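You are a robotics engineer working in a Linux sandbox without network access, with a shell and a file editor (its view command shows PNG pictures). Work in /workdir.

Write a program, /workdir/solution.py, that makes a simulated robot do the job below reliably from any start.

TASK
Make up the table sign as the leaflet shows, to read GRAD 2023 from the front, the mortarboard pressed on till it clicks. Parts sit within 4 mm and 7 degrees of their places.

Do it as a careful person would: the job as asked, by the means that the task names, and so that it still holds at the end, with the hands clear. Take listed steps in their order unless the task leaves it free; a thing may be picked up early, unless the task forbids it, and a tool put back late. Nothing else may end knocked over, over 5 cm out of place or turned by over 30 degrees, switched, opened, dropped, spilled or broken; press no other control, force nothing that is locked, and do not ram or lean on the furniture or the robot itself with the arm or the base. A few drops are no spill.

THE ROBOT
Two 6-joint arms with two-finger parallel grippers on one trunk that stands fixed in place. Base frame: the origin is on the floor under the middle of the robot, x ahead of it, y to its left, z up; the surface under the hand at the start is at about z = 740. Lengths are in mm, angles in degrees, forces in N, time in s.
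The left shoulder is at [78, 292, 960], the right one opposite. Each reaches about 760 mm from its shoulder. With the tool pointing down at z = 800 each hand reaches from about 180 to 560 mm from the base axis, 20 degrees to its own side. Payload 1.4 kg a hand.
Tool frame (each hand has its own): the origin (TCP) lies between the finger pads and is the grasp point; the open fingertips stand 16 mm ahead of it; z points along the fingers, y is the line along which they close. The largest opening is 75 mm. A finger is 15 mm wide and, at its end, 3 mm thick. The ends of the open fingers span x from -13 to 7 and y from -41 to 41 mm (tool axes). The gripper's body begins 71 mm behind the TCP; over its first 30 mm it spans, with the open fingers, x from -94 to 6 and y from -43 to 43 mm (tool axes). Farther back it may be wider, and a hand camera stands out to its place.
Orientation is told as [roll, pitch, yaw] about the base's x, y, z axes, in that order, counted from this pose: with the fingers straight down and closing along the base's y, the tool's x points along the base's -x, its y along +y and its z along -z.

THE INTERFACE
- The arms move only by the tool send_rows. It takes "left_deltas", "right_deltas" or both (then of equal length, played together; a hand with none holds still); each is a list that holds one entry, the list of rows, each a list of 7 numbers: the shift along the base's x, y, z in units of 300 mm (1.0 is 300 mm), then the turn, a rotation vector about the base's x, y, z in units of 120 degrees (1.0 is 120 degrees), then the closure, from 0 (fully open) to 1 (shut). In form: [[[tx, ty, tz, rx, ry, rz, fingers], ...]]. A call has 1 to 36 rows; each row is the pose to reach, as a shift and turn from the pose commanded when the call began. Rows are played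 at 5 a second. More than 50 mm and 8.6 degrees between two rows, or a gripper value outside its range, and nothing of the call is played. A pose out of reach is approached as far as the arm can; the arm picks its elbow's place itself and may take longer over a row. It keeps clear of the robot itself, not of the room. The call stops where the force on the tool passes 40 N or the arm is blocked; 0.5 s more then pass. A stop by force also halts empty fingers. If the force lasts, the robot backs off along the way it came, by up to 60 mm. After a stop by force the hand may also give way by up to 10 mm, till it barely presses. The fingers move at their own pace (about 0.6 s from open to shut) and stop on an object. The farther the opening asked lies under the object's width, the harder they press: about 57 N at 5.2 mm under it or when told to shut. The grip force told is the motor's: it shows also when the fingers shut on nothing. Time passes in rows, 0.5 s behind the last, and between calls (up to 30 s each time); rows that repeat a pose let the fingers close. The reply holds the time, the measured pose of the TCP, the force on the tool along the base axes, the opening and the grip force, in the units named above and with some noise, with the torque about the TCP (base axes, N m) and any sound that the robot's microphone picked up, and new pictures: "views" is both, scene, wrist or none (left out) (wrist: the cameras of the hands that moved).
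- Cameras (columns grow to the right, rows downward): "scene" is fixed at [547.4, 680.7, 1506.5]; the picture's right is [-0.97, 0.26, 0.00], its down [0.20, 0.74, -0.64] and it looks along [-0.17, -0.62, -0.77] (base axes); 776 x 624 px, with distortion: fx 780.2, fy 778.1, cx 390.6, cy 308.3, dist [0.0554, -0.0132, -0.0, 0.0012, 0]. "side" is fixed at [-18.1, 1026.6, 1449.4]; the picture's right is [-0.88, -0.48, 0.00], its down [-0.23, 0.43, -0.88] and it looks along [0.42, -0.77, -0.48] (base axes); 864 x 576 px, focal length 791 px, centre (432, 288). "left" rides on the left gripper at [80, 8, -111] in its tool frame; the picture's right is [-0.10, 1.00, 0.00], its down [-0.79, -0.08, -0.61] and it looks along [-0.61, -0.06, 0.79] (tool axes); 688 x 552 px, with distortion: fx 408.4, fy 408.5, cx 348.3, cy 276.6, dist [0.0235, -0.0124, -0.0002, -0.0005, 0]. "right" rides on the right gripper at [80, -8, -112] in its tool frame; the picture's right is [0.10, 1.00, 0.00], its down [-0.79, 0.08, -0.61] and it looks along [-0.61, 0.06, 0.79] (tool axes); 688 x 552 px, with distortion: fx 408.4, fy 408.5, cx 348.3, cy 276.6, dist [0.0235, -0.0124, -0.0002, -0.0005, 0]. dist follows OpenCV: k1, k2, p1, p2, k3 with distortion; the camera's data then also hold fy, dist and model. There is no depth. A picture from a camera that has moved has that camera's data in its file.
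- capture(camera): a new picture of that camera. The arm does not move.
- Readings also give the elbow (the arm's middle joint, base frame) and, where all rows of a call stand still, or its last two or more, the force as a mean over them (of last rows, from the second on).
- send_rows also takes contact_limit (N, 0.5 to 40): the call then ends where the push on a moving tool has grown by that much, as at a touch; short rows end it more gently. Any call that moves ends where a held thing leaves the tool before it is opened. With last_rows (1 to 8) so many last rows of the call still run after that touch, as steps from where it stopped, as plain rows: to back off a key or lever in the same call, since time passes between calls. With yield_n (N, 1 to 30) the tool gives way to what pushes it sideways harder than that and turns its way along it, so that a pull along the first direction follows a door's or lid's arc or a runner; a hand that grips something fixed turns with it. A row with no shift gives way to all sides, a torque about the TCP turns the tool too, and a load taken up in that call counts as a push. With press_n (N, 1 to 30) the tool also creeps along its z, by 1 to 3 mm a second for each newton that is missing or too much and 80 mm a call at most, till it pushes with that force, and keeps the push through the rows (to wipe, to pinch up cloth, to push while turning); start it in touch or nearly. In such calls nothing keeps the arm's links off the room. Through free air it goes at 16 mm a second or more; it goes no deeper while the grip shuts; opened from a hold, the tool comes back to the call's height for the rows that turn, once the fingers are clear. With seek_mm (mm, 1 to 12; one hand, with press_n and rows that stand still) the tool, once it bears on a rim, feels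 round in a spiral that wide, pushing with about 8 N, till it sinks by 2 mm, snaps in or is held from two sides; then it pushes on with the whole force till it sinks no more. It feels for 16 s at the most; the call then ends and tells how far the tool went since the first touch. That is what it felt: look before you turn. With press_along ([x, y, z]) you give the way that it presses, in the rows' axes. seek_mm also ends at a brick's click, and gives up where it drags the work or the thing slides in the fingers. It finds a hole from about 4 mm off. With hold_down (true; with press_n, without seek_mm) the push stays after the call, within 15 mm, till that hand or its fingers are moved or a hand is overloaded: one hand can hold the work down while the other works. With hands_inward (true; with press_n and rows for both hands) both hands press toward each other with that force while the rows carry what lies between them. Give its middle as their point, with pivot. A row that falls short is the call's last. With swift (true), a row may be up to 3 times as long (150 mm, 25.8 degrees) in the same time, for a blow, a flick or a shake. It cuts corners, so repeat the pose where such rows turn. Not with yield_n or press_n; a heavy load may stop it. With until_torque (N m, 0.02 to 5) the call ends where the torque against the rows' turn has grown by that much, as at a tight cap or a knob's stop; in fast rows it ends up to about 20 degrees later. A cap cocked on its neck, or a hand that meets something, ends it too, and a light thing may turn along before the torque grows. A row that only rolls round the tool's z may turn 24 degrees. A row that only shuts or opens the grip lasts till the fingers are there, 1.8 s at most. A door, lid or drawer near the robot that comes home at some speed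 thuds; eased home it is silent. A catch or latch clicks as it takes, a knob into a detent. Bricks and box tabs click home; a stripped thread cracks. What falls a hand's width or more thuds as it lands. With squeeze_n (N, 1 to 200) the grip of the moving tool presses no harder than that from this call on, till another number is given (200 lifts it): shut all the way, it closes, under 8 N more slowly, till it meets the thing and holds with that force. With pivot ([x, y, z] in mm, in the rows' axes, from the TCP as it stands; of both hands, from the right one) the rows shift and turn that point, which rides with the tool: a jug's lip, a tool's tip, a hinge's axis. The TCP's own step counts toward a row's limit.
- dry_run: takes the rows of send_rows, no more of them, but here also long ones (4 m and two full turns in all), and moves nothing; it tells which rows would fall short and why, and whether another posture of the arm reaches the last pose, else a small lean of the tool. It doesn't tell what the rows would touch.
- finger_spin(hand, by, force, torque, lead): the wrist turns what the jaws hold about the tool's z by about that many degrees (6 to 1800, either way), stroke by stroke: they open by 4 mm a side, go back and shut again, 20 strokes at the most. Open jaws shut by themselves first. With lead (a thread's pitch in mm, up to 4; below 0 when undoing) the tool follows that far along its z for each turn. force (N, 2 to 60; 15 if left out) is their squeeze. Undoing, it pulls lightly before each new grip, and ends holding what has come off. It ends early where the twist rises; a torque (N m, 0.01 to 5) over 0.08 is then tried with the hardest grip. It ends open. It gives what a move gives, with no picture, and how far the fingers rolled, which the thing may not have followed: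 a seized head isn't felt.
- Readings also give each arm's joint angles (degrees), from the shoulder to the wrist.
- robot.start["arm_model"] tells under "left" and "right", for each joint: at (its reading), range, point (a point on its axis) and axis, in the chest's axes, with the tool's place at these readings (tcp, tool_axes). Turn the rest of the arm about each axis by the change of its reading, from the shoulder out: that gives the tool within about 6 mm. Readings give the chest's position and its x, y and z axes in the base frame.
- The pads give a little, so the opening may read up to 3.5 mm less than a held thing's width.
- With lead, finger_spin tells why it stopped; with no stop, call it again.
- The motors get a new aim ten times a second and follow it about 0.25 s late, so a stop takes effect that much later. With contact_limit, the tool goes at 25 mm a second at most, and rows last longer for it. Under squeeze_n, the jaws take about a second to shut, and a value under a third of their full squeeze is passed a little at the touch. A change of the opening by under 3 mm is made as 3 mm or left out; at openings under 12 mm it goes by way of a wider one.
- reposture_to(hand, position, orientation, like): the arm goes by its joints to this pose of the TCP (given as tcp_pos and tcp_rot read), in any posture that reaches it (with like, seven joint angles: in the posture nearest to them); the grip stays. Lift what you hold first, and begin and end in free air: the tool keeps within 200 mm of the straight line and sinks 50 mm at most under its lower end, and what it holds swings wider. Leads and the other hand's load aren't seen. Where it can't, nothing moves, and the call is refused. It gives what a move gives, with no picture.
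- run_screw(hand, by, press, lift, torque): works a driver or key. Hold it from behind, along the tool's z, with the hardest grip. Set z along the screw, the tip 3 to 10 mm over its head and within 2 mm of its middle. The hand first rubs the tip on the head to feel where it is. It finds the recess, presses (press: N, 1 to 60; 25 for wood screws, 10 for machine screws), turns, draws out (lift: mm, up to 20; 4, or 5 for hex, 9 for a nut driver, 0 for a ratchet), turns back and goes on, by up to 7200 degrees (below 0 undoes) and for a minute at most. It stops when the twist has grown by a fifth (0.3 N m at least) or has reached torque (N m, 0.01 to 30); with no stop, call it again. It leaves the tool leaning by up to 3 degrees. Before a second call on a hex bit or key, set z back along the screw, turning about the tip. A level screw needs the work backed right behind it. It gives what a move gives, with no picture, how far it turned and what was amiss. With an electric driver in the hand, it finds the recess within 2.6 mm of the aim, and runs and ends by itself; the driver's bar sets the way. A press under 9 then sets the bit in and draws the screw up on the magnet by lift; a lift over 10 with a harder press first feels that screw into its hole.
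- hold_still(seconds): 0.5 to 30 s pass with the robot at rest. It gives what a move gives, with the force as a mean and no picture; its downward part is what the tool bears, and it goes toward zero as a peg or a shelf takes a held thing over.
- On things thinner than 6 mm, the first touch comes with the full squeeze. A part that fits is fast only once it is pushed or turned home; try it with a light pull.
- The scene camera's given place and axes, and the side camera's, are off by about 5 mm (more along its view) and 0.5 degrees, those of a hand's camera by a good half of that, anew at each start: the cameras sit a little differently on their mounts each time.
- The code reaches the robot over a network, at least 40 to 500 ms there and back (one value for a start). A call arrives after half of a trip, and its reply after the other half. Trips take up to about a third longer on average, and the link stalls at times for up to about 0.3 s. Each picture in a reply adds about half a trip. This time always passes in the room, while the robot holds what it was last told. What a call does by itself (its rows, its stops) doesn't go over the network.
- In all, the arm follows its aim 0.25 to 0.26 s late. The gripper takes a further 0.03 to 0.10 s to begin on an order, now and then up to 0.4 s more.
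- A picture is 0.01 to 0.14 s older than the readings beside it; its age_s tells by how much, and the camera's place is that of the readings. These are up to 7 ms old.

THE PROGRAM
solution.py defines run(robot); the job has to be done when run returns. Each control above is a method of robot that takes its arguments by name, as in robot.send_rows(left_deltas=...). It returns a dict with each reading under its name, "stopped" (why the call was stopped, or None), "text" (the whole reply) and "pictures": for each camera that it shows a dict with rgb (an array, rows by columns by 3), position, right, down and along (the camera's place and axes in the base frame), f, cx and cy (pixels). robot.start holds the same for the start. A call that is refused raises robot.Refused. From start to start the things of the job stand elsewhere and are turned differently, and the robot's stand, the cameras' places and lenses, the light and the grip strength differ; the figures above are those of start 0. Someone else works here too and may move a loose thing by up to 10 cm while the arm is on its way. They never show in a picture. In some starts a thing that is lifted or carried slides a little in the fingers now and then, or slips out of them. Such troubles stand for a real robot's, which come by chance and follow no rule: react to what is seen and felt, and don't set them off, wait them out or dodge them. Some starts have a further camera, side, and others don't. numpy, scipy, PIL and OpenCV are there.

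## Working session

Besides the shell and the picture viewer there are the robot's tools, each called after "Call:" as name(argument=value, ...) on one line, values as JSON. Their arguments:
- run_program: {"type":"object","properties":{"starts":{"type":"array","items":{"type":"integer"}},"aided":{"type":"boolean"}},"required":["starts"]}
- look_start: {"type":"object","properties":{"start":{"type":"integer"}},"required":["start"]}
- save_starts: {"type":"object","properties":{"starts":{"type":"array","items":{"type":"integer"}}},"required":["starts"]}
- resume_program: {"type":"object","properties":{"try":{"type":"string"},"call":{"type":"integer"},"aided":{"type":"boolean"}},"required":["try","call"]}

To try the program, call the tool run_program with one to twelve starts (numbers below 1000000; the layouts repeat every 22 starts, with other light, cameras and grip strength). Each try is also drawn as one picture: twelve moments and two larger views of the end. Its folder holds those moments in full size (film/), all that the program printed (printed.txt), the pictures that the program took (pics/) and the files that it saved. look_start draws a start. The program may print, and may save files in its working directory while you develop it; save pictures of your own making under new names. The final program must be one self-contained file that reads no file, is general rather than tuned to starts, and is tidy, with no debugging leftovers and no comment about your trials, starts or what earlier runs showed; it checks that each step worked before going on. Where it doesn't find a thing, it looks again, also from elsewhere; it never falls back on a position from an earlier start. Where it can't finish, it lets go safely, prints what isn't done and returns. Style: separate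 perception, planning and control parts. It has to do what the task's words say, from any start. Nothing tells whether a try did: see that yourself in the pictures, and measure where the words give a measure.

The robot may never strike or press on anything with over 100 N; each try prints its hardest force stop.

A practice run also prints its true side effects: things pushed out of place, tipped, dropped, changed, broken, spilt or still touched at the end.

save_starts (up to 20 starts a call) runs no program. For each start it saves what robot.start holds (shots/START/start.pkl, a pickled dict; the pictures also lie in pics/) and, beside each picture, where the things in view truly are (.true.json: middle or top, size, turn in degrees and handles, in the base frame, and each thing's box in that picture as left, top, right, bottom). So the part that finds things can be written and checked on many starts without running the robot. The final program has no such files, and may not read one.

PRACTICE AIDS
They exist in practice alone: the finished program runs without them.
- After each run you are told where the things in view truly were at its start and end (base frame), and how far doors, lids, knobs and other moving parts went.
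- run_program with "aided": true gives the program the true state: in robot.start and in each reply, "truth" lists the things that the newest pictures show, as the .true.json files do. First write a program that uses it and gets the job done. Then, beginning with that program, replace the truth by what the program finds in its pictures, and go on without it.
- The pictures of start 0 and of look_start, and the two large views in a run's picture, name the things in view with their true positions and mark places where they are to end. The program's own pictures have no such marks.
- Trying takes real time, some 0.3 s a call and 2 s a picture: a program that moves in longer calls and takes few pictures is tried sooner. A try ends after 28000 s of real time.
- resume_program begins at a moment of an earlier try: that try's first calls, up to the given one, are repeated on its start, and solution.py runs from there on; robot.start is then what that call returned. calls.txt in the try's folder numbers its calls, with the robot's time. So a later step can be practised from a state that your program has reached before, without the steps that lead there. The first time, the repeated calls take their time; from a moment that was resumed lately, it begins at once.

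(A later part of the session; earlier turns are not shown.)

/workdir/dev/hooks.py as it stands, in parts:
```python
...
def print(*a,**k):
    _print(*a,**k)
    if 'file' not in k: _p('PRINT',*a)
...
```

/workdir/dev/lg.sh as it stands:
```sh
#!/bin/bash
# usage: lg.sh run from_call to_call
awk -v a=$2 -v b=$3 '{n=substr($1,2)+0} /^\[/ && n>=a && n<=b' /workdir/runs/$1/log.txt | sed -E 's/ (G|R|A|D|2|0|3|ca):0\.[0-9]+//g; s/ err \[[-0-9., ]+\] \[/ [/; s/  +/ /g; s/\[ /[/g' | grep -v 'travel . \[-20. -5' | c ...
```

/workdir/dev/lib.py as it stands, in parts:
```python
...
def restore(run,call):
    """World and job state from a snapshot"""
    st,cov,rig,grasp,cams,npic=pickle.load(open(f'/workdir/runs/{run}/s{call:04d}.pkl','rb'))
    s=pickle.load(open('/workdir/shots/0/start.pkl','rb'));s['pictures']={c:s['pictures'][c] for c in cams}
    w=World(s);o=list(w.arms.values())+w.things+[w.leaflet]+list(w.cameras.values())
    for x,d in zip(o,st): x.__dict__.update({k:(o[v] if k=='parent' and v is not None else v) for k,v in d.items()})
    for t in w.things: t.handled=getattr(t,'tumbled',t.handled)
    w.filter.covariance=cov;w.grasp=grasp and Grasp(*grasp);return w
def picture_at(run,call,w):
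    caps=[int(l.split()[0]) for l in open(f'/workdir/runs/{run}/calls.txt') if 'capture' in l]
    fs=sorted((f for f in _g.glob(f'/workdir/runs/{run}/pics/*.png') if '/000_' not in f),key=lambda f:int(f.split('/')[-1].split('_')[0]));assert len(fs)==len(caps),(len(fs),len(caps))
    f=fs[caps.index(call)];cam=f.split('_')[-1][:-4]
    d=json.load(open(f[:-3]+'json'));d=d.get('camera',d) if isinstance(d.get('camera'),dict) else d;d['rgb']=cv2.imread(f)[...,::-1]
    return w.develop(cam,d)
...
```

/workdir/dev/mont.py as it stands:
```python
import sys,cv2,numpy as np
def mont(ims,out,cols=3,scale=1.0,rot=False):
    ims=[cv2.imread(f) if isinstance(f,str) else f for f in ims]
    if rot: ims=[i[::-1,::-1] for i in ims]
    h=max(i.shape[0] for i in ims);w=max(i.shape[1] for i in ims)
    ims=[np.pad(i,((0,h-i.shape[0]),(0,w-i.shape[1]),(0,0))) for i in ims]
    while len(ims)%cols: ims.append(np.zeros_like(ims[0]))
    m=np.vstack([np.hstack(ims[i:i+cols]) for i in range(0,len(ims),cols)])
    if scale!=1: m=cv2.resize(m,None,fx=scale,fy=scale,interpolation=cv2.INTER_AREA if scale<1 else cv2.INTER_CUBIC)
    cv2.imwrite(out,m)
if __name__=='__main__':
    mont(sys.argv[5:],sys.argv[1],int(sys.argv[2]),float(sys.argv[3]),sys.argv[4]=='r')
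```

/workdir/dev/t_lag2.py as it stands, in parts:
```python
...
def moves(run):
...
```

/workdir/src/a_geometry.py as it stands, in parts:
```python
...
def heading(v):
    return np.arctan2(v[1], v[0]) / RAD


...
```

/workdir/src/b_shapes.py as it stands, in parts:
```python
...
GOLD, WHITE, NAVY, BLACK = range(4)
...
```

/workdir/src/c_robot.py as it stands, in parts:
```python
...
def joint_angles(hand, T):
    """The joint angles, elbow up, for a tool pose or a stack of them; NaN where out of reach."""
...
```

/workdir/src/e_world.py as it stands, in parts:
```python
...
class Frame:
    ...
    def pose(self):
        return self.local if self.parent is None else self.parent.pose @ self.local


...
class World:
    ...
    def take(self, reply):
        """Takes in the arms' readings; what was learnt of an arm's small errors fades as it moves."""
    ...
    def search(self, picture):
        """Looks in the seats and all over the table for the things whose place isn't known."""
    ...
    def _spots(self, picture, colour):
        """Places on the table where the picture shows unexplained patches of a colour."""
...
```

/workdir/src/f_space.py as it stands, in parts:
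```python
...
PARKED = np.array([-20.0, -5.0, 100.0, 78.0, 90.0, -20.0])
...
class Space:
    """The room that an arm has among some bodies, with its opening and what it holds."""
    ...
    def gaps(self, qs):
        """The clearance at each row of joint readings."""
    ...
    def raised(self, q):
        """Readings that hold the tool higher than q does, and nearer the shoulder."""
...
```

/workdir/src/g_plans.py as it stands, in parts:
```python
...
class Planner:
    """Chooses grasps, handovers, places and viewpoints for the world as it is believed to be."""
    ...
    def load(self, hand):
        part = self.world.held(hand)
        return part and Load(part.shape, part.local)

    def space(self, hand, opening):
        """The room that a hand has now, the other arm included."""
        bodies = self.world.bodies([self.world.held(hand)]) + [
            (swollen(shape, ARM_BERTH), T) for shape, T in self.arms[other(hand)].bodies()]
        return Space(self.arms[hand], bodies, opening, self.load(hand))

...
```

View /tmp/m.jpg

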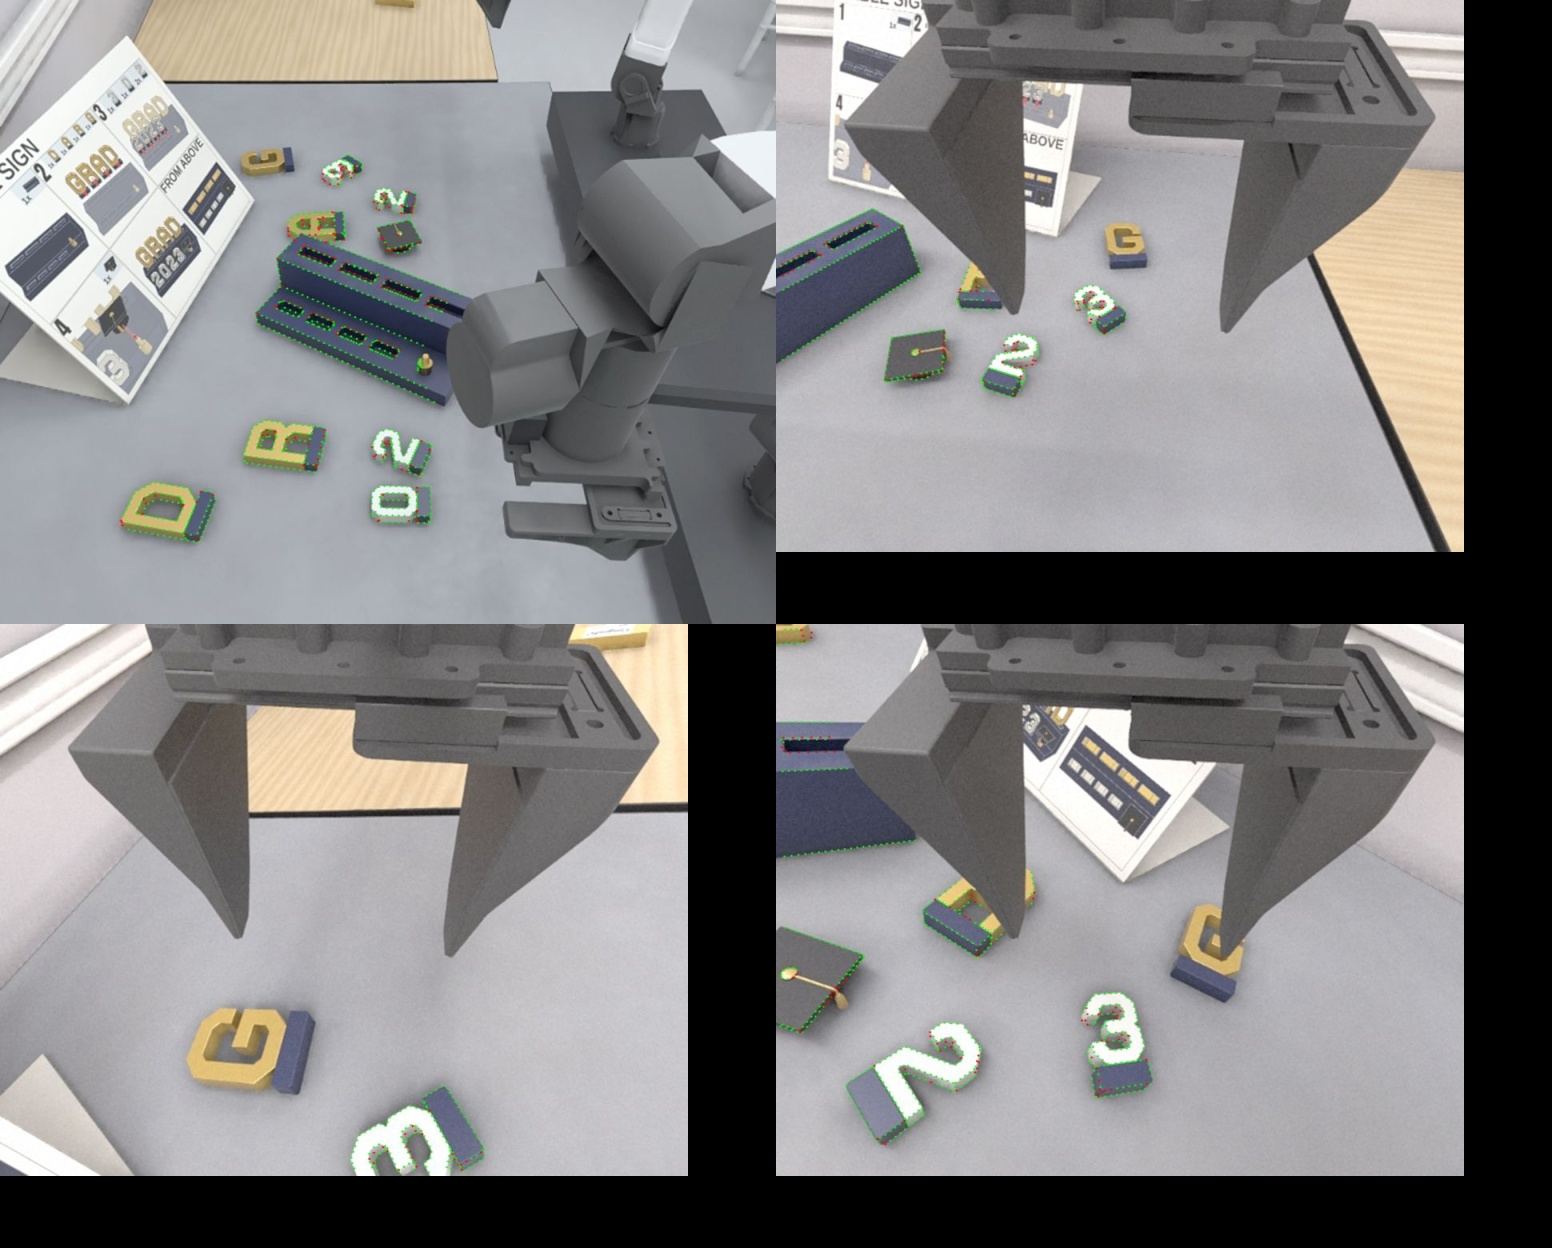

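```bash
cd /workdir && cat > dev/t_64.py <<'E'
exec(open('/workdir/dev/t_plan.py').read().split("if __name__")[0])
import glob
R='017_start64'
w=restore(R,429);pl=Planner(w)
print('leaflet',w.leaflet.pose[:3,3],heading(w.leaflet.pose[:,0]))
a=w.arms['right'];sp=pl.space('right',52)
print(a.q,sp.gaps(np.array([a.q,PARKED])))
for b in sp.bodies:
    s=Space(a,[],52,sp.load);s.bodies=[b];print(b[0].low,b[1][:3,3],s.gaps(np.array([a.q]+sp.raised(a.q))))
w=restore(R,163)
pic=picture_at(R,161,w) if 0 else None
for c in (5,):
    pic=picture_at(R,c,w);print(pic.camera,w._spots(pic,GOLD).round())
E
python3 dev/t_64.py; cat dev/t_find.py
```

```text
leaflet [ 672.2  -207.73  740.  ] -14.8
[-12.21  56.85  62.43  34.14  80.13 -21.34] [-0.81 60.  ]
[-145.  -60.    0.] [350.83 -39.74 740.08] [60. 60. 60. 60. 60. 60. 60.]
[-26.  -8.   0.] [511.41 183.65 747.98] [60. 60. 60. 60. 60. 60. 60.]
[-26.  -8.   0.] [ 499.27 -225.22  747.72] [60. 60. 60. 60. 60. 60. 60.]
[-26.  -8.   0.] [633.16 268.46 747.74] [60. 60. 60. 60. 60. 60. 60.]
[-18.  -8.   0.] [ 387.71 -279.11  747.95] [60. 60. 60. 60. 60. 60. 60.]
[-18.  -8.   0.] [385.3  255.98 748.34] [60. 60. 60. 60. 60. 60. 60.]
[-18.  -8.   0.] [387.06 198.97 748.18] [60. 60. 60. 60. 60. 60. 60.]
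[-18.  -8.   0.] [ 486.32 -391.8   747.87] [59.32 60.   60.   60.   60.   33.24 60.  ]
[-27. -31.   0.] [ 308.93 -241.07  740.43] [60. 60. 60. 60. 60. 60. 60.]
[   0. -210.    0.] [ 672.2  -207.73  740.  ] [-0.81  0.78 23.04 30.6  30.6  30.42 26.27]
[-112.  -81. -218.] [ 270.45  394.   1021.33] [60. 60. 60. 60. 60. 60. 60.]
[-10.57 232.66 889.95] [0. 0. 0.] [60. 60. 60. 60. 60. 60. 60.]
[ -900. -1500.     0.] [0. 0. 0.] [48.57 60.   60.   60.   60.   48.53 60.  ]
[-900. -560.    0.] [0. 0. 0.] [60. 60. 60. 60. 60. 60. 60.]
[-900. -520.    0.] [0. 0. 0.] [60. 60. 60. 60. 60. 60. 60.]
[  950. -1500.     0.] [0. 0. 0.] [60. 60. 60. 60. 60. 60. 60.]
scene [[ 713. -669.  753.]
 [ 371. -669.  753.]
 [ 383. -669.  753.]
 [ 377. -669.  753.]
 [ 395. -669.  753.]
 [ 401. -669.  753.]
 [ 406. -669.  753.]
 [ 389. -669.  753.]
 [ 418. -669.  753.]
 [ 424. -669.  753.]
 [ 430. -669.  753.]
 [ 436. -669.  753.]
 [ 442. -669.  753.]
 [ 448. -669.  753.]]
exec(open('/workdir/dev/lib.py').read())
_lose=World.lose
def lose(w,t): w.lost.append(t.kind);_lose(w,t)
World.lose=lose
for s in map(int,sys.argv[1:]):
    st=pickle.load(open(f'shots/{s}/start.pkl','rb'));t0=time.time()
    w=World(st);pics=[w.develop(c,st['pictures'][c]) for c in ('scene','side','left','right') if c in st['pictures']]
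    w.lost=[];w.find_leaflet(pics);t1=time.time();n=[]
    for p in pics:
        sc=w.observe(p);n.append(f"{p.camera[0]}{len(sc)}"+(f"({sc[w.plinth]:.2f})" if w.plinth in sc else ''))
    tr=true_things(s);msg='';worst=0
    for t in w.things:
        if not t.known: msg+=f' {t.kind}:-';continue
        e=min([(np.linalg.norm(t.middle-apply(T,t.shape.centre)),apart(t.pose,T)[1]) for k,T in tr if k==t.kind] or [(-1,-1)])
        worst=max(worst,e[0])
        if e[0]>12 or e[1]>8: msg+=f' {t.kind}:{e[0]:.0f}/{e[1]:.0f}!!!'
    dz=''
    cap=w.parts[-1]
    if cap.known:
        w.filter.loosen(cap,'local',variances((2,2,2,.01,.01,1)))
        ok=[bool(w.share_in_view(p,cap)>.8 and w._refit(p,cap,False)) for p in pics]
        b=w.filter.blocks[cap,'local'];dz=f"capdz {cap.local[2,3]-TABLE_Z:.1f} {sum(ok)}"
    print(s,f'{time.time()-t1:.0f}s',w.leaflet.known,*n,f'worst {worst:.0f}',msg,'LOST' if w.lost else '',*w.lost,dz,flush=True)
```

```bash
cd /workdir && dev/lg.sh 017_start55 26 40 190 | cut -c1-170; echo ...; dev/lg.sh 017_start55 300 322 190 | cut -c1-170;  echo ...; dev/lg.sh 017_start55 356 372 190 | cut -c1-170
```

```text
[26 55] pic 15 right ca*:0.93 pl:0.88 cap[315.7 -71.8 752.2]@-137 0.1s
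[27 59] glide r 36.7 err [-1.1 -0.1 -1.7 -0.2 0.2 -0.3] F [-0.5 0.2 1.7] w 74.9
[28 59] pic 16 right ca*:0.93 cap[315.7 -71.8 752.2]@-137 0.1s
[29 61] glide r 18.3 err [0.4 0.5 -0. -0.2 -0.1 -0.1] F [-0.4 0.7 1.6] w 74.9
[30 63] grip r 54.0 52.8 True moved [-0.2 0.2 -0.4 0.1 0. 0.3]
[31 65] glide r 55.0 err [-1.6 -0.9 -2.7 -0.2 0.4 -0.1] F [-0.2 0.6 -2.2] w 52.8
[32 65] pic 17 right ca*:0.88 pl:0.91 capheld[0.2 -0.1 -0.2 -0.1 0.4 -0. ] 0.1s
[32 65] LAY_DOWN cap 8 goal [330. 40.]@-65 clear [6, 8] right y[80, 30, 64]z[-0.71, -0.0, -0.71]c-1o75 m25
[33 74] !! send_rows stopped in row 34 (right hand): the held thing left the tool; the commanded pose is now the measured one ['stopped in row 34 (right hand): the held t
[33 74] PRINT Trouble: the cap slipped from the right hand
[33 74] SURVEY
[36 80] pic 18 scene pl:0.82 ('NEW', ['cap']) 1.7s
[37 80] pic 19 side pl:0.67 0.3s
[38 80] pic 20 left pl:0.78 0.1s
[39 80] pic 21 right pl:0.75 0.1s
[39 80] MOVE_PLINTH 
[39 80] SLIDE goal [330. 40.]@-65 clear [] right y[80, 30, 64]z[-0.71, -0.0, -0.71]c-1o75 m26
[39 80] CLOSE_ON plinth right y[80, 30, 64]z[-0.71, -0.0, -0.71]c-1o75 m26
[40 91] travel r [15. 53. 60. 38. 52. -50.] [583.1 -80.5 868.8]
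...
[300 595] glide l 34.6 err [-0.6 -0.7 -1.6 0.1 0.3 0.5] F [0.3 -0.6 1.1] w 58.2
[301 595] pic 132 left 0*:0.79 0[425. 266.8 748. ]@-107 0.0s
[302 597] glide l 18.9 err [0.1 -0.6 -1.1 0.1 0.1 0.2] F [0.3 0.5 1.7] w 58.2
[303 599] grip l 36.0 34.9 True moved [-0. -0.1 -0.1 -0. -0. -0.2]
[304 602] glide l 55.0 err [-1.9 -0.3 -4.2 -0. 0.6 0.1] F [-0.3 0. -1.6] w 34.6
[305 602] pic 133 left 0*:0.92 0held[-3.4 0.3 6.3 0. 35.6 0.7] 0.1s
[305 602] HAND_OVER 0 y[0, 0, 47]z[-0.0, -0.0, -1.0]c+0o30 m37
[306 608] travel l [14. 34. 99. -8. 32. -93.] [559.5 54.2 935.1]
[307 608] pic 134 left 0*:0.93 pl:0.97 0held[-2.3 0.2 5.2 -0.1 35.7 0.7] 0.1s
[308 614] travel r [9. 46. 104. -61. 25. 35.] [536.7 -59.4 928.2]
[309 614] pic 135 right | MISS 0held[-2.3 0.2 5.2 -0.1 35.7 0.7] 0.1s
[310 614] pic 136 left pl:0.97 | MISS 0held[-2.3 0.2 5.3 -0.1 35.7 0.7] 0.1s
[310 614] PRINT Trouble: the 0 isn't where it should be
[310 614] HAND_OVER 0 y[0, 0, 47]z[-0.0, -0.0, -1.0]c+0o30 m37
[312 623] travel l [14. 34. 99. -8. 32. -93.] [556.6 51.7 935.7]
[313 623] pic 137 left 0*:0.98 pl:0.97 0held[-1.5 0.1 4. 0. 35.7 0.9] 0.1s
[314 630] travel r [9. 44. 106. -61. 26. 34.] [534.9 -60.7 931.6]
[315 630] pic 138 right | MISS 0held[-1.5 0.1 4. 0. 35.7 0.9] 0.1s
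[316 630] pic 139 left pl:0.99 | MISS 0held[-1.5 0.1 4. 0. 35.7 0.9] 0.1s
[316 630] PRINT Trouble: the 0 isn't where it should be
[316 630] HAND_OVER 0 y[0, 0, 47]z[-0.0, -0.0, -1.0]c+0o30 m37
[318 639] travel l [14. 34. 99. -8. 32. -93.] [559.1 51.9 937.4]
[319 639] pic 140 left 0*:0.95 pl:0.97 0held[-1.2 0.1 3.4 0.1 35.7 0.9] 0.1s
[320 646] travel r [9. 45. 104. -62. 26. 34.] [538.1 -59.5 930. ]
[321 646] pic 141 right | MISS 0held[-1.2 0.1 3.4 0.1 35.7 0.9] 0.1s
[322 646] pic 142 left pl:0.96 | MISS 0held[-1.2 0.1 3.5 0.1 35.7 0.9] 0.1s
[322 646] PRINT Trouble: the 0 isn't where it should be
[322 646] LAY_DOWN 0 5
...
[357 724] travel l [23. 50. 92. -48. 41. -4.] [556. -47.3 911.3]
[358 724] pic 155 left | MISS 0held[1.5 0. -2.4 2.6 35.2 1.4] 0.1s
[359 729] travel r [1. 42. 74. 27. 33. 23.] [556.2 -143.1 952.6]
[360 729] pic 156 right | MISS 0held[1.5 0. -2.4 2.6 35.2 1.4] 0.1s
[361 729] pic 157 left | MISS 0held[1.5 0. -2.4 2.6 35.2 1.4] 0.1s
[361 729] PRINT Trouble: the 0 isn't where it should be
[361 729] HAND_OVER 0 y[-4, 0, 48]z[-0.5, -0.0, -0.87]c-1o30 m36
[363 736] travel l [23. 50. 92. -48. 41. -4.] [555. -48.2 911. ]
[364 736] pic 158 left 0*:0.69 0held[1. -0. -1.5 3.1 37.6 2.4] 0.0s
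[365 742] travel r [0. 41. 79. 21. 31. 26.] [552.1 -145.3 949.7]
[366 742] pic 159 right | MISS 0held[1. -0. -1.5 3.1 37.6 2.4] 0.1s
[367 742] pic 160 left 0*:0.84 0held[0.3 -0. -0.4 2.7 37.4 2.1] 0.1s
[368 745] glide r 22.5 err [0.3 -1. -0.6 0.2 -0.1 -0.2] F [-3.1 -1.3 0.4] w 30.1
[369 745] pic 161 right | MISS 0held[0.3 -0. -0.4 2.7 37.4 2.1] 0.0s
[370 747] glide r 28.8 err [6.2 -9.1 6.8 0.3 -0.9 -1. ] F [-4.5 -3.9 0.9] w 30.1
[371 749] glide r 13.0 err [5.8 -9.1 3.2 0.1 -0.8 -0.9] F [-0.3 -2.9 3.3] w 30.1
[371 749] PRINT Trouble: the right hand is held up
[371 749] LAY_DOWN 0 5
```

```bash
cd /workdir && dev/lg.sh 017_start59 220 243 190 | cut -c1-170; echo ...; dev/lg.sh 017_start63 420 453 190 | cut -c1-170; echo ...; dev/lg.sh 017_start60 347 354 190 | cut -c1-170
```

```text
[220 377] grip l 52.0 51.2 True moved [1.1 -0.4 -0.6 -0.1 -0.1 -0. ]
[221 379] glide l 55.0 err [-2.3 -0.3 -4.5 0.1 0.9 -0.3] F [0.4 -0.5 -1.8] w 51.2
[222 379] pic 95 left D*:0.95 Dheld[-2.8 -0.1 2.6 -0.2 8.6 -0.2] 0.1s
[222 379] HAND_OVER D y[-6, 0, 71]z[-0.64, -0.0, -0.77]c+1o30 m34
[223 383] travel l [-5. 39. 103. 8. 35. -36.] [521.8 221.8 829.8]
[224 383] pic 96 left D*:0.94 pl:0.77 Dheld[-3.3 0.1 3.2 -0.2 8.6 -0. ] 0.2s
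[225 389] travel r [29. 62. 79. -22. 36. -103.] [565.6 104.3 845. ]
[226 389] pic 97 right | MISS Dheld[-3.3 0.1 3.2 -0.2 8.6 -0. ] 0.1s
[227 389] pic 98 left D*:0.90 pl:0.76 Dheld[-3.4 0.2 3.5 -0.1 8.6 0.1] 0.2s
[228 391] glide r 23.8 err [1.5 -0.2 -1.1 0.3 -0.2 0. ] F [-3.4 -1.9 2.4] w 30.4
[229 391] pic 99 right | MISS Dheld[-3.4 0.2 3.5 -0.1 8.6 0.1] 0.1s
[230 393] glide r 28.2 err [9.3 -8.3 1.9 -0.2 -0.2 -1.9] F [-0.4 -2.1 1.7] w 30.4
[231 395] glide r 12.6 err [9.6 -7.7 1.7 -0.2 -0.5 -1.8] F [-1.4 -2.5 1.2] w 30.4
[231 395] PRINT Trouble: the right hand is held up
[231 395] HAND_OVER D y[-6, 0, 71]z[-0.64, -0.0, -0.77]c+1o30 m39
[233 402] travel l [-5. 39. 103. 8. 35. -36.] [517.7 222.8 826.9]
[234 402] pic 100 left D*:0.91 pl:0.58 Dheld[-3.6 0.2 3.7 -0.1 8.6 0.1] 0.2s
[235 409] travel r [29. 62. 79. -23. 36. -103.] [564.5 104.1 841.8]
[236 409] pic 101 right | MISS Dheld[-3.6 0.2 3.7 -0.1 8.6 0.1] 0.1s
[237 409] pic 102 left D*:0.87 pl:0.66 ('LOST', ['2', '3']) Dheld[-3.7 0.3 3.8 0.1 8.6 0.2] 0.6s
[238 411] glide r 24.6 err [-0.7 -0.2 -0.6 -0. -0.3 0. ] F [-2.4 -2.3 2.2] w 30.4
[239 411] pic 103 right | MISS Dheld[-3.7 0.3 3.8 0.1 8.6 0.2] 0.1s
[240 413] glide r 27.9 err [7.1 -8.3 -0.7 0.1 0.1 -0.4] F [-4.8 -6.7 2. ] w 30.4
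[241 414] glide r 11.0 err [7.3 -8. -0.8 -0.3 0.2 -1.2] F [3.4 -1. -1.6] w 30.4
[242 416] glide r 10.9 err [6.8 -7.8 -1.1 -0.3 -0. -1.1] F [-3.6 -6. 1.3] w 30.4
[242 416] PRINT Trouble: the right hand is held up
[242 416] HAND_OVER D y[-6, 0, 71]z[-0.64, -0.0, -0.77]c+1o30 m36
...
[420 820] pic 178 right 2*:0.80 2[477.9 -290.5 748.1]@-108 0.0s
[421 822] glide r 4.0 err [2.9 0.1 0.7 -0.2 -0.5 0.1] F [1.6 -1.2 -0.1] w 58.0
[422 824] glide r 2.9 err [2. 1.6 0.5 0.4 -0.3 0.2] F [0.4 -0.2 0. ] w 58.0
[423 825] glide r 20.6 err [3.2 -1.4 0.2 0.1 -0.6 -0.1] F [-0.6 1.7 1. ] w 58.0
[424 827] glide r 3.5 err [1. -2.2 0. -0.1 -0.1 -0.2] F [2. 0.8 -0.4] w 58.0
[425 828] glide r 2.4 err [0.1 -0.8 -1. 0.3 -0.1 -0. ] F [0.8 -0.5 -0.2] w 58.0
[426 830] grip r 36.0 35.2 True moved [-1.1 1. -0.3 0.1 0.1 -0.1]
[427 832] glide r 55.0 err [2.1 -0.3 -4.2 -0.1 0.4 0. ] F [0.4 1.1 -1.3] w 35.2
[428 832] pic 179 right 2*:0.74 2held[-1.9 0.1 3. -0. -1.1 -0.5] 0.0s
[428 832] HAND_OVER 2 y[-2, 0, 47]z[-0.17, -0.0, -0.98]c-1o30 m40
[429 839] travel r [63. 69. 47. 5. 98. -45.] [424.3 292.1 852.1]
[430 839] pic 180 right 2*:0.82 2held[0.1 0.2 0.5 0.1 5.7 -0.1] 0.0s
[430 839] PRINT Trouble: no free route for the left arm
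[430 839] HAND_OVER 2 y[0, 0, 47]z[-0.0, -0.0, -1.0]c+0o30 m32
[431 842] travel r [61. 46. 82. -28. 103. -49.] [437.6 241.1 968.1]
[432 842] pic 181 right 2*:0.80 2held[1.2 0.2 0.7 0.1 10.1 -0. ] 0.1s
[432 842] PRINT Trouble: no free route for the left arm
[432 842] LAY_DOWN 2 6
[433 847] travel r [33. 49. 71. 41. 82. -17.] [474.4 -20.2 817.4]
[434 849] glide r 54.8 err [2.1 0.5 -0.5 0.2 0. 0.2] F [-1.1 -0.9 2.3] w 35.2
[435 851] glide r 2.3 err [2.9 0.2 -0.8 0.1 -0.2 0.2] F [0.1 1.1 -0.3] w 35.2
[436 852] glide r 3.0 err [0.9 -1. -0.5 0. -0. 0.2] F [3.6 1.4 -1.6] w 35.2
[438 856] glide r 55.0 err [2.4 -1.9 0.6 -0.2 -0.1 0.1] F [-0.2 -0.2 -1.5] w 58.3
[439 856] pic 182 right 2*:0.84 2[490.3 -2. 748. ]@-40 0.0s
[439 856] SURVEY
[441 862] pic 183 scene pl:0.90 0.1s
[442 862] pic 184 side pl:0.75 0.1s
[443 862] pic 185 left pl:0.87 0.1s
[444 862] pic 186 right 0.1s
[444 862] CLOSE_ON 2 right x[0, -3, 8]z[0.0, 0.98, 0.17]c-1o58 m87
[445 871] travel r [34. 61. 49. 61. 85. -17.] [479.3 -23.7 818.1]
[446 871] pic 187 scene pl:0.90 0.1s
[447 871] pic 188 right 2*:0.83 2[490.3 -2.5 748. ]@-40 0.0s
[447 871] confirm 2 True
[448 874] glide r 39.6 err [4.1 1.5 0.7 0.6 -0.2 0.1] F [-0.3 -0.4 0.8] w 58.3
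[449 874] pic 189 right 2*:0.84 2[490.3 -2.5 748. ]@-40 0.0s
[450 876] glide r 4.0 err [4.2 0.4 0.5 0.2 -0.3 0.1] F [0.3 1.1 -0.4] w 58.3
[451 878] glide r 4.3 err [6.2 1.7 2.6 0.5 -0.7 0.1] F [3.6 2.1 -0.8] w 58.3
[452 880] glide r 6.9 err [6.6 2.1 7.3 0.8 -1.3 0.1] F [3.6 2.7 -1. ] w 58.3
[452 880] PRINT Trouble: the right hand is held up
[452 880] SURVEY
...
[347 617] pic 151 left 2*:0.87 pl:0.79 2held[-0.5 0.2 0.5 0.4 0.1 0. ] 0.1s
[347 617] SEAT 2 6
[349 632] travel l [49. 48. 64. 55. 87. -11.] [365.1 -52.2 851. ]
[350 632] pic 152 left pl*:0.89 | MISS 2seat[-2.4 -1.2 44.6 0.1 0.6 0.2] 0.1s
[351 637] travel r [-9. 23. 89. 70. 40. -93.] [427. -255. 951.5]
[351 637] INSERT 2 6 
[352 637] pic 153 right pl*:0.75 | MISS 2seat[-2.3 -0.9 44.4 0.1 0.5 0.2] 0.1s
[353 637] pic 154 left pl*:0.88 | MISS 2seat[-2.3 -0.9 44.5 0.1 0.6 0.1] 0.1s
[353 637] PRINT Trouble: the 2 isn't where it should be
[353 637] SEAT 2 6
```

```bash
cd /workdir && R=runs/017_start55; Q=runs/017_start59; python3 dev/mont.py /tmp/m.jpg 3 0.65 n $R/o133_left.jpg $R/o135_right.jpg $R/o158_left.jpg $Q/o095_left.jpg $Q/o097_right.jpg runs/017_start60/o152_left.jpg runs/017_start60/o153_right.jpg  runs/017_start63/o181_right.jpg runs/017_start63/o179_right.jpg
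```

```text
(no output)
```

View /tmp/m.jpg

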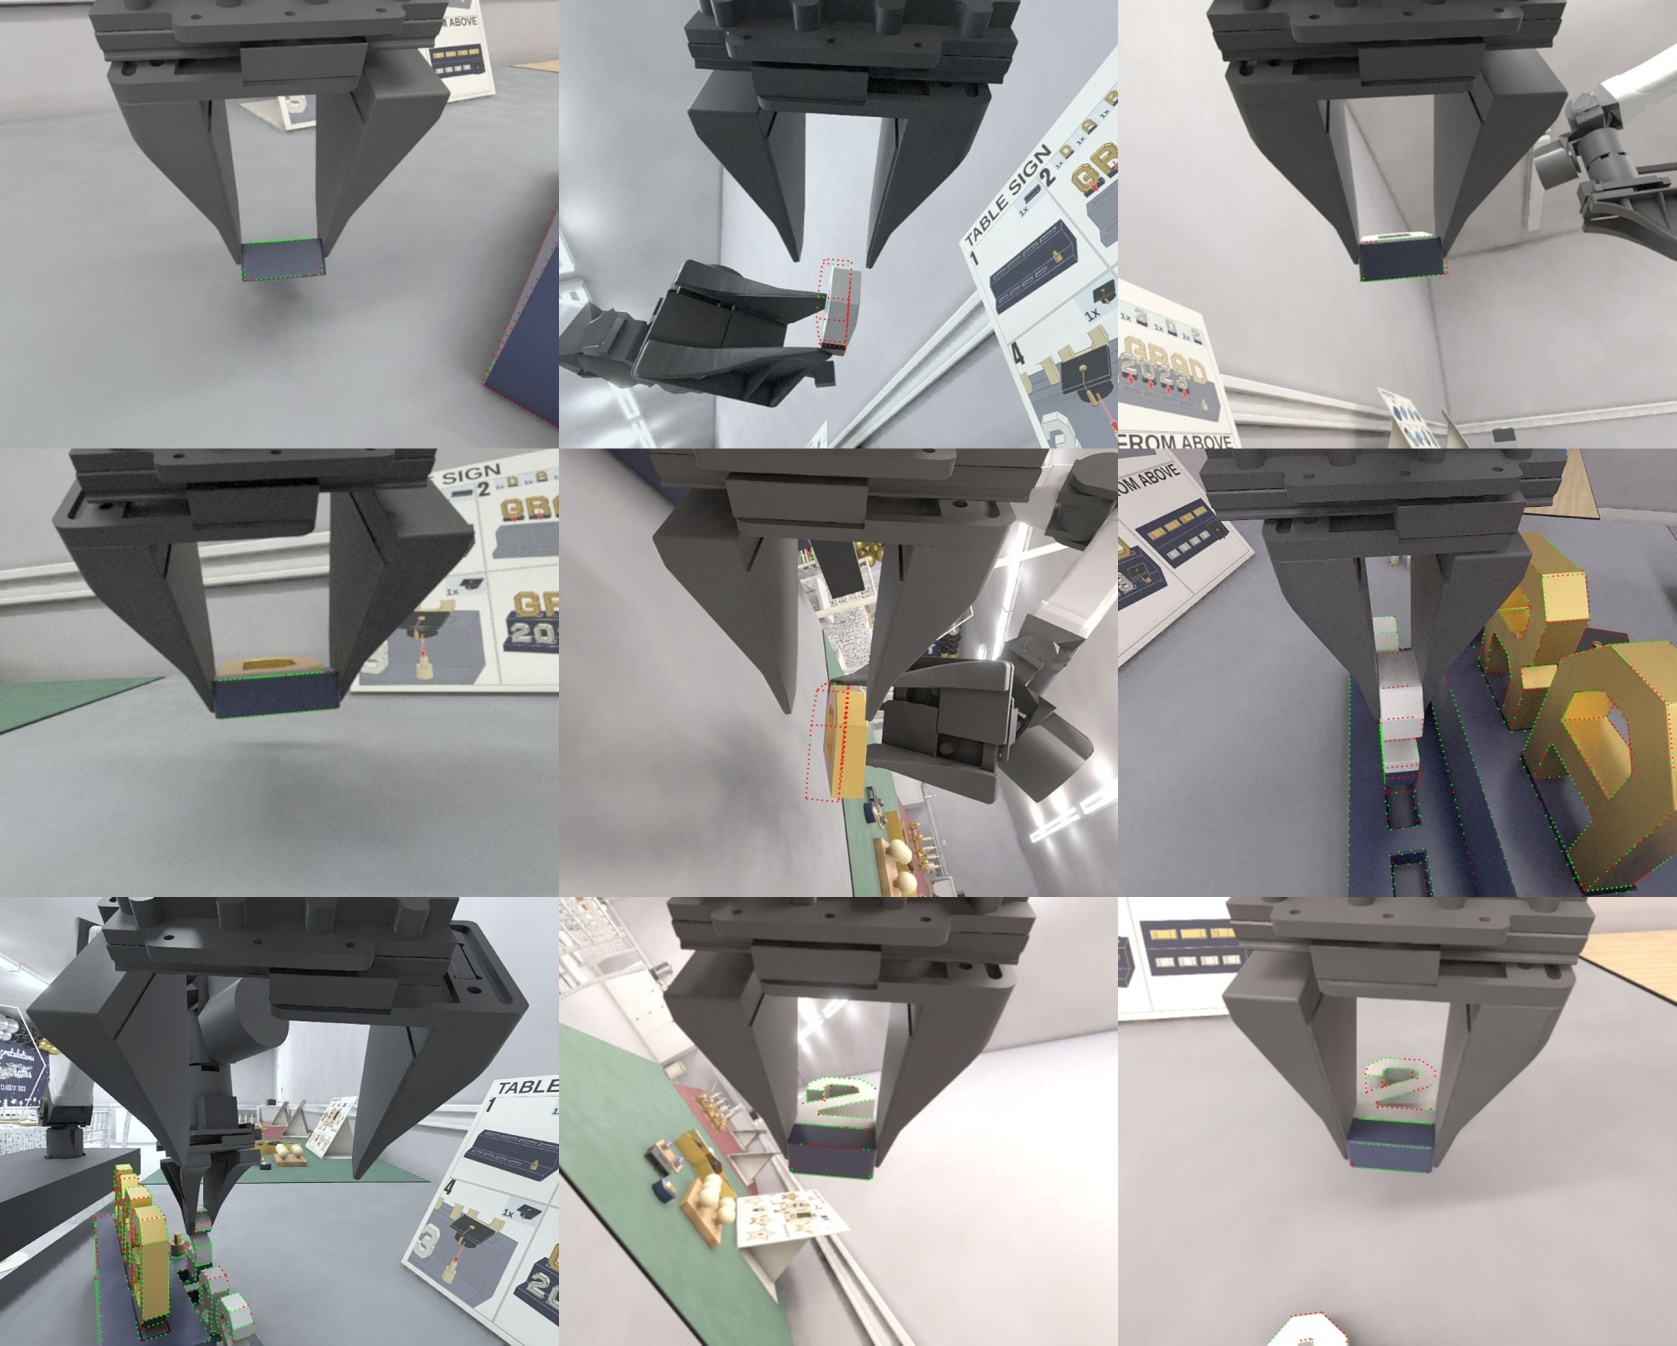

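```bash
cd /workdir && cat > dev/t_piv.py <<'E'
import re,glob,collections
rows=[]
for f in sorted(glob.glob('/workdir/runs/01[3-9]*/log.txt')+glob.glob('/workdir/runs/0[2-9]*/log.txt')):
    g=None;L=open(f).read().split('\n')
    for i,l in enumerate(L):
        m=re.search(r'CLOSE_ON (\S+) (\w+) (x\[.*?\]z\[.*?\]c..)',l)
        if 'CLOSE_ON' in l: g=m and m.groups()
        if g and ' grip ' in l and 'True' in l:
            w=float(l.split()[5]);ww=float(l.split()[4])
            hs=[]
            for k in L[i+1:i+12]:
                if 'grip' in k or 'PRINT' in k: break
                m=re.search(r'held\[(.*?)\]',k)
                if m: hs.append([float(x) for x in m.group(1).split()])
            if hs and g[0]!='cap': rows.append((f.split('/')[-2],g,w-ww,[h[4] for h in hs]))
            g=None
by=collections.defaultdict(list)
for r,g,w,h in rows:
    z=eval(re.search(r'z(\[.*?\])',g[2]).group(1));by[z[2],g[2][-2:]].append(max(h,key=abs))
    if max(map(abs,h))>4: print(r,g,round(w,1),h)
for k in sorted(by): print(k,len(by[k]),sorted(round(abs(x)) for x in by[k])[::-1][:12])
E
python3 dev/t_piv.py
```

```text
015_start0 ('2', 'left', 'x[0, -5, 8]z[0.0, 0.87, 0.5]c-1') -0.7 [23.2, 23.2, 23.2, 23.2, 23.3]
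015_start9 ('A', 'right', 'x[0, -3, 8]z[0.0, 0.98, 0.17]c-1') -0.9 [-0.4, 4.9, 4.9, 4.8, 4.8]
015_start9 ('0', 'left', 'x[0, -4, 8]z[0.0, 0.94, 0.34]c-1') -1.0 [-0.3, 36.9]
016_start47 ('R', 'right', 'x[0, -5, 8]z[0.0, 0.64, 0.77]c-1') -0.8 [5.6, 5.7, 5.7, 5.7, 5.7]
016_start47 ('2', 'right', 'x[0, -5, 8]z[0.0, 0.87, 0.5]c-1') -0.8 [-0.0, 4.7, 4.6, 4.7, 4.7]
017_start55 ('0', 'left', 'x[0, -4, 8]z[0.0, 0.94, 0.34]c-1') -1.1 [35.6, 35.7, 35.7, 35.7]
017_start55 ('0', 'left', 'x[0, -4, 8]z[0.0, 0.94, 0.34]c-1') -1.1 [35.2, 35.2, 35.2, 35.2]
017_start59 ('R', 'left', 'x[0, -3, 8]z[-0.0, 0.98, -0.17]c-1') -0.8 [-0.1, 3.5, 4.5, 4.3, 3.7]
017_start59 ('D', 'left', 'x[0, -5, 8]z[0.0, 0.71, 0.71]c-1') -0.8 [8.6, 8.6, 8.6, 8.6, 8.6]
017_start59 ('0', 'left', 'x[0, -3, 8]z[0.0, 0.98, 0.17]c-1') -0.8 [36.4, 36.3, 36.8, 36.3, 35.8]
017_start63 ('2', 'right', 'x[0, -3, 8]z[0.0, 0.98, 0.17]c-1') -0.8 [-1.1, 5.7]
(-0.5, '+1') 1 [1]
(-0.34, '+1') 2 [1, 0]
(-0.17, '+1') 3 [0, 0, 0]
(-0.17, '-1') 6 [4, 3, 3, 0, 0, 0]
(0.0, '-1') 15 [2, 2, 1, 1, 1, 1, 1, 1, 1, 1, 1, 1]
(0.17, '+1') 4 [1, 1, 1, 0]
(0.17, '-1') 30 [37, 6, 5, 2, 2, 2, 1, 1, 1, 1, 1, 1]
(0.34, '+1') 1 [0]
(0.34, '-1') 54 [37, 36, 35, 3, 3, 1, 1, 1, 1, 1, 1, 1]
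(0.5, '-1') 34 [23, 5, 1, 1, 1, 1, 1, 0, 0, 0, 0, 0]
(0.64, '-1') 13 [2, 1, 1, 1, 1, 1, 1, 1, 0, 0, 0, 0]
(0.71, '-1') 4 [9, 1, 0, 0]
(0.77, '-1') 1 [6]
```

```bash
cd /workdir && cat > dev/t_63.py <<'E'
exec(open('/workdir/dev/t_plan.py').read().split("if __name__")[0])
R='017_start63'
w=restore(R,452);pl=Planner(w);a=w.arms['right'];sp=pl.space('right',58)
for b in sp.bodies:
    s=Space(a,[],58,None);s.bodies=[b];g=s.gaps(np.array([a.q]))
    if g<50: print(b[0].low,b[1][:3,3],g)
T={int(l.split()[0]):float(l.split()[1]) for l in open(f'runs/{R}/calls.txt') if l.split()[0].isdigit()}
for n,k,r,aims in pickle.load(open(f'runs/{R}/moves.pkl','rb')):
    if T[444]<r['clock']<=T[453]+.1:
        a.take(r);print(r['clock'],a.q.round(2),(joint_angles('right',aims['right'])).round(2),r['right_force'],r['right_wrist_torque'])
E
python3 dev/t_63.py; R=runs/017_start63; python3 dev/mont.py /tmp/m.jpg 2 0.7 n $R/o187_scene.jpg $R/o189_right.jpg
```

```text
[-145.  -60.    0.] [348.39   7.62 740.02] [30.57]
[-26.  -8.   0.] [332.85 -94.54 803.42] [39.54]
[-18.  -8.   0.] [469.43 -27.41 747.88] [15.65]
[-18.  -8.   0.] [386.79 -46.23 749.38] [48.94]
[-18.  -8.   0.] [393.77 -96.   749.16] [49.77]
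[ -900. -1500.     0.] [0. 0. 0.] [29.01]
870.7 [ 33.21  62.55  45.83  62.69  84.04 -17.4 ] [-20.14  -6.06 100.26  78.28  90.59 -20.2 ] [-3.7, -3.0, -0.5] [-0.06, 0.03, 0.02]
874.2 [ 33.64  63.87  52.03  54.53  84.06 -17.33] [ 33.85  61.93  48.51  60.64  84.28 -16.53] [-0.3, -0.4, 0.8] [-0.02, -0.01, 0.01]
876.4 [ 33.62  63.76  52.23  54.26  84.31 -17.33] [ 34.23  63.63  54.55  53.26  84.7  -16.55] [0.3, 1.1, -0.4] [0.02, 0.0, 0.02]
877.9 [ 33.63  63.61  52.04  54.06  84.35 -17.29] [ 34.22  62.19  54.45  53.1   85.   -16.53] [3.6, 2.1, -0.8] [0.02, 0.06, -0.01]
879.5 [ 33.65  62.55  53.02  53.51  84.35 -17.33] [ 34.2   61.44  54.43  53.12  84.99 -16.53] [3.6, 2.7, -1.0] [-0.01, 0.01, 0.01]
884.7 [-20.18  -5.22 100.56  77.27  89.77 -20.62] [ 34.21  60.83  54.43  53.13  84.99 -16.53] [2.5, -0.3, 2.0] [0.03, -0.04, 0.01]
```

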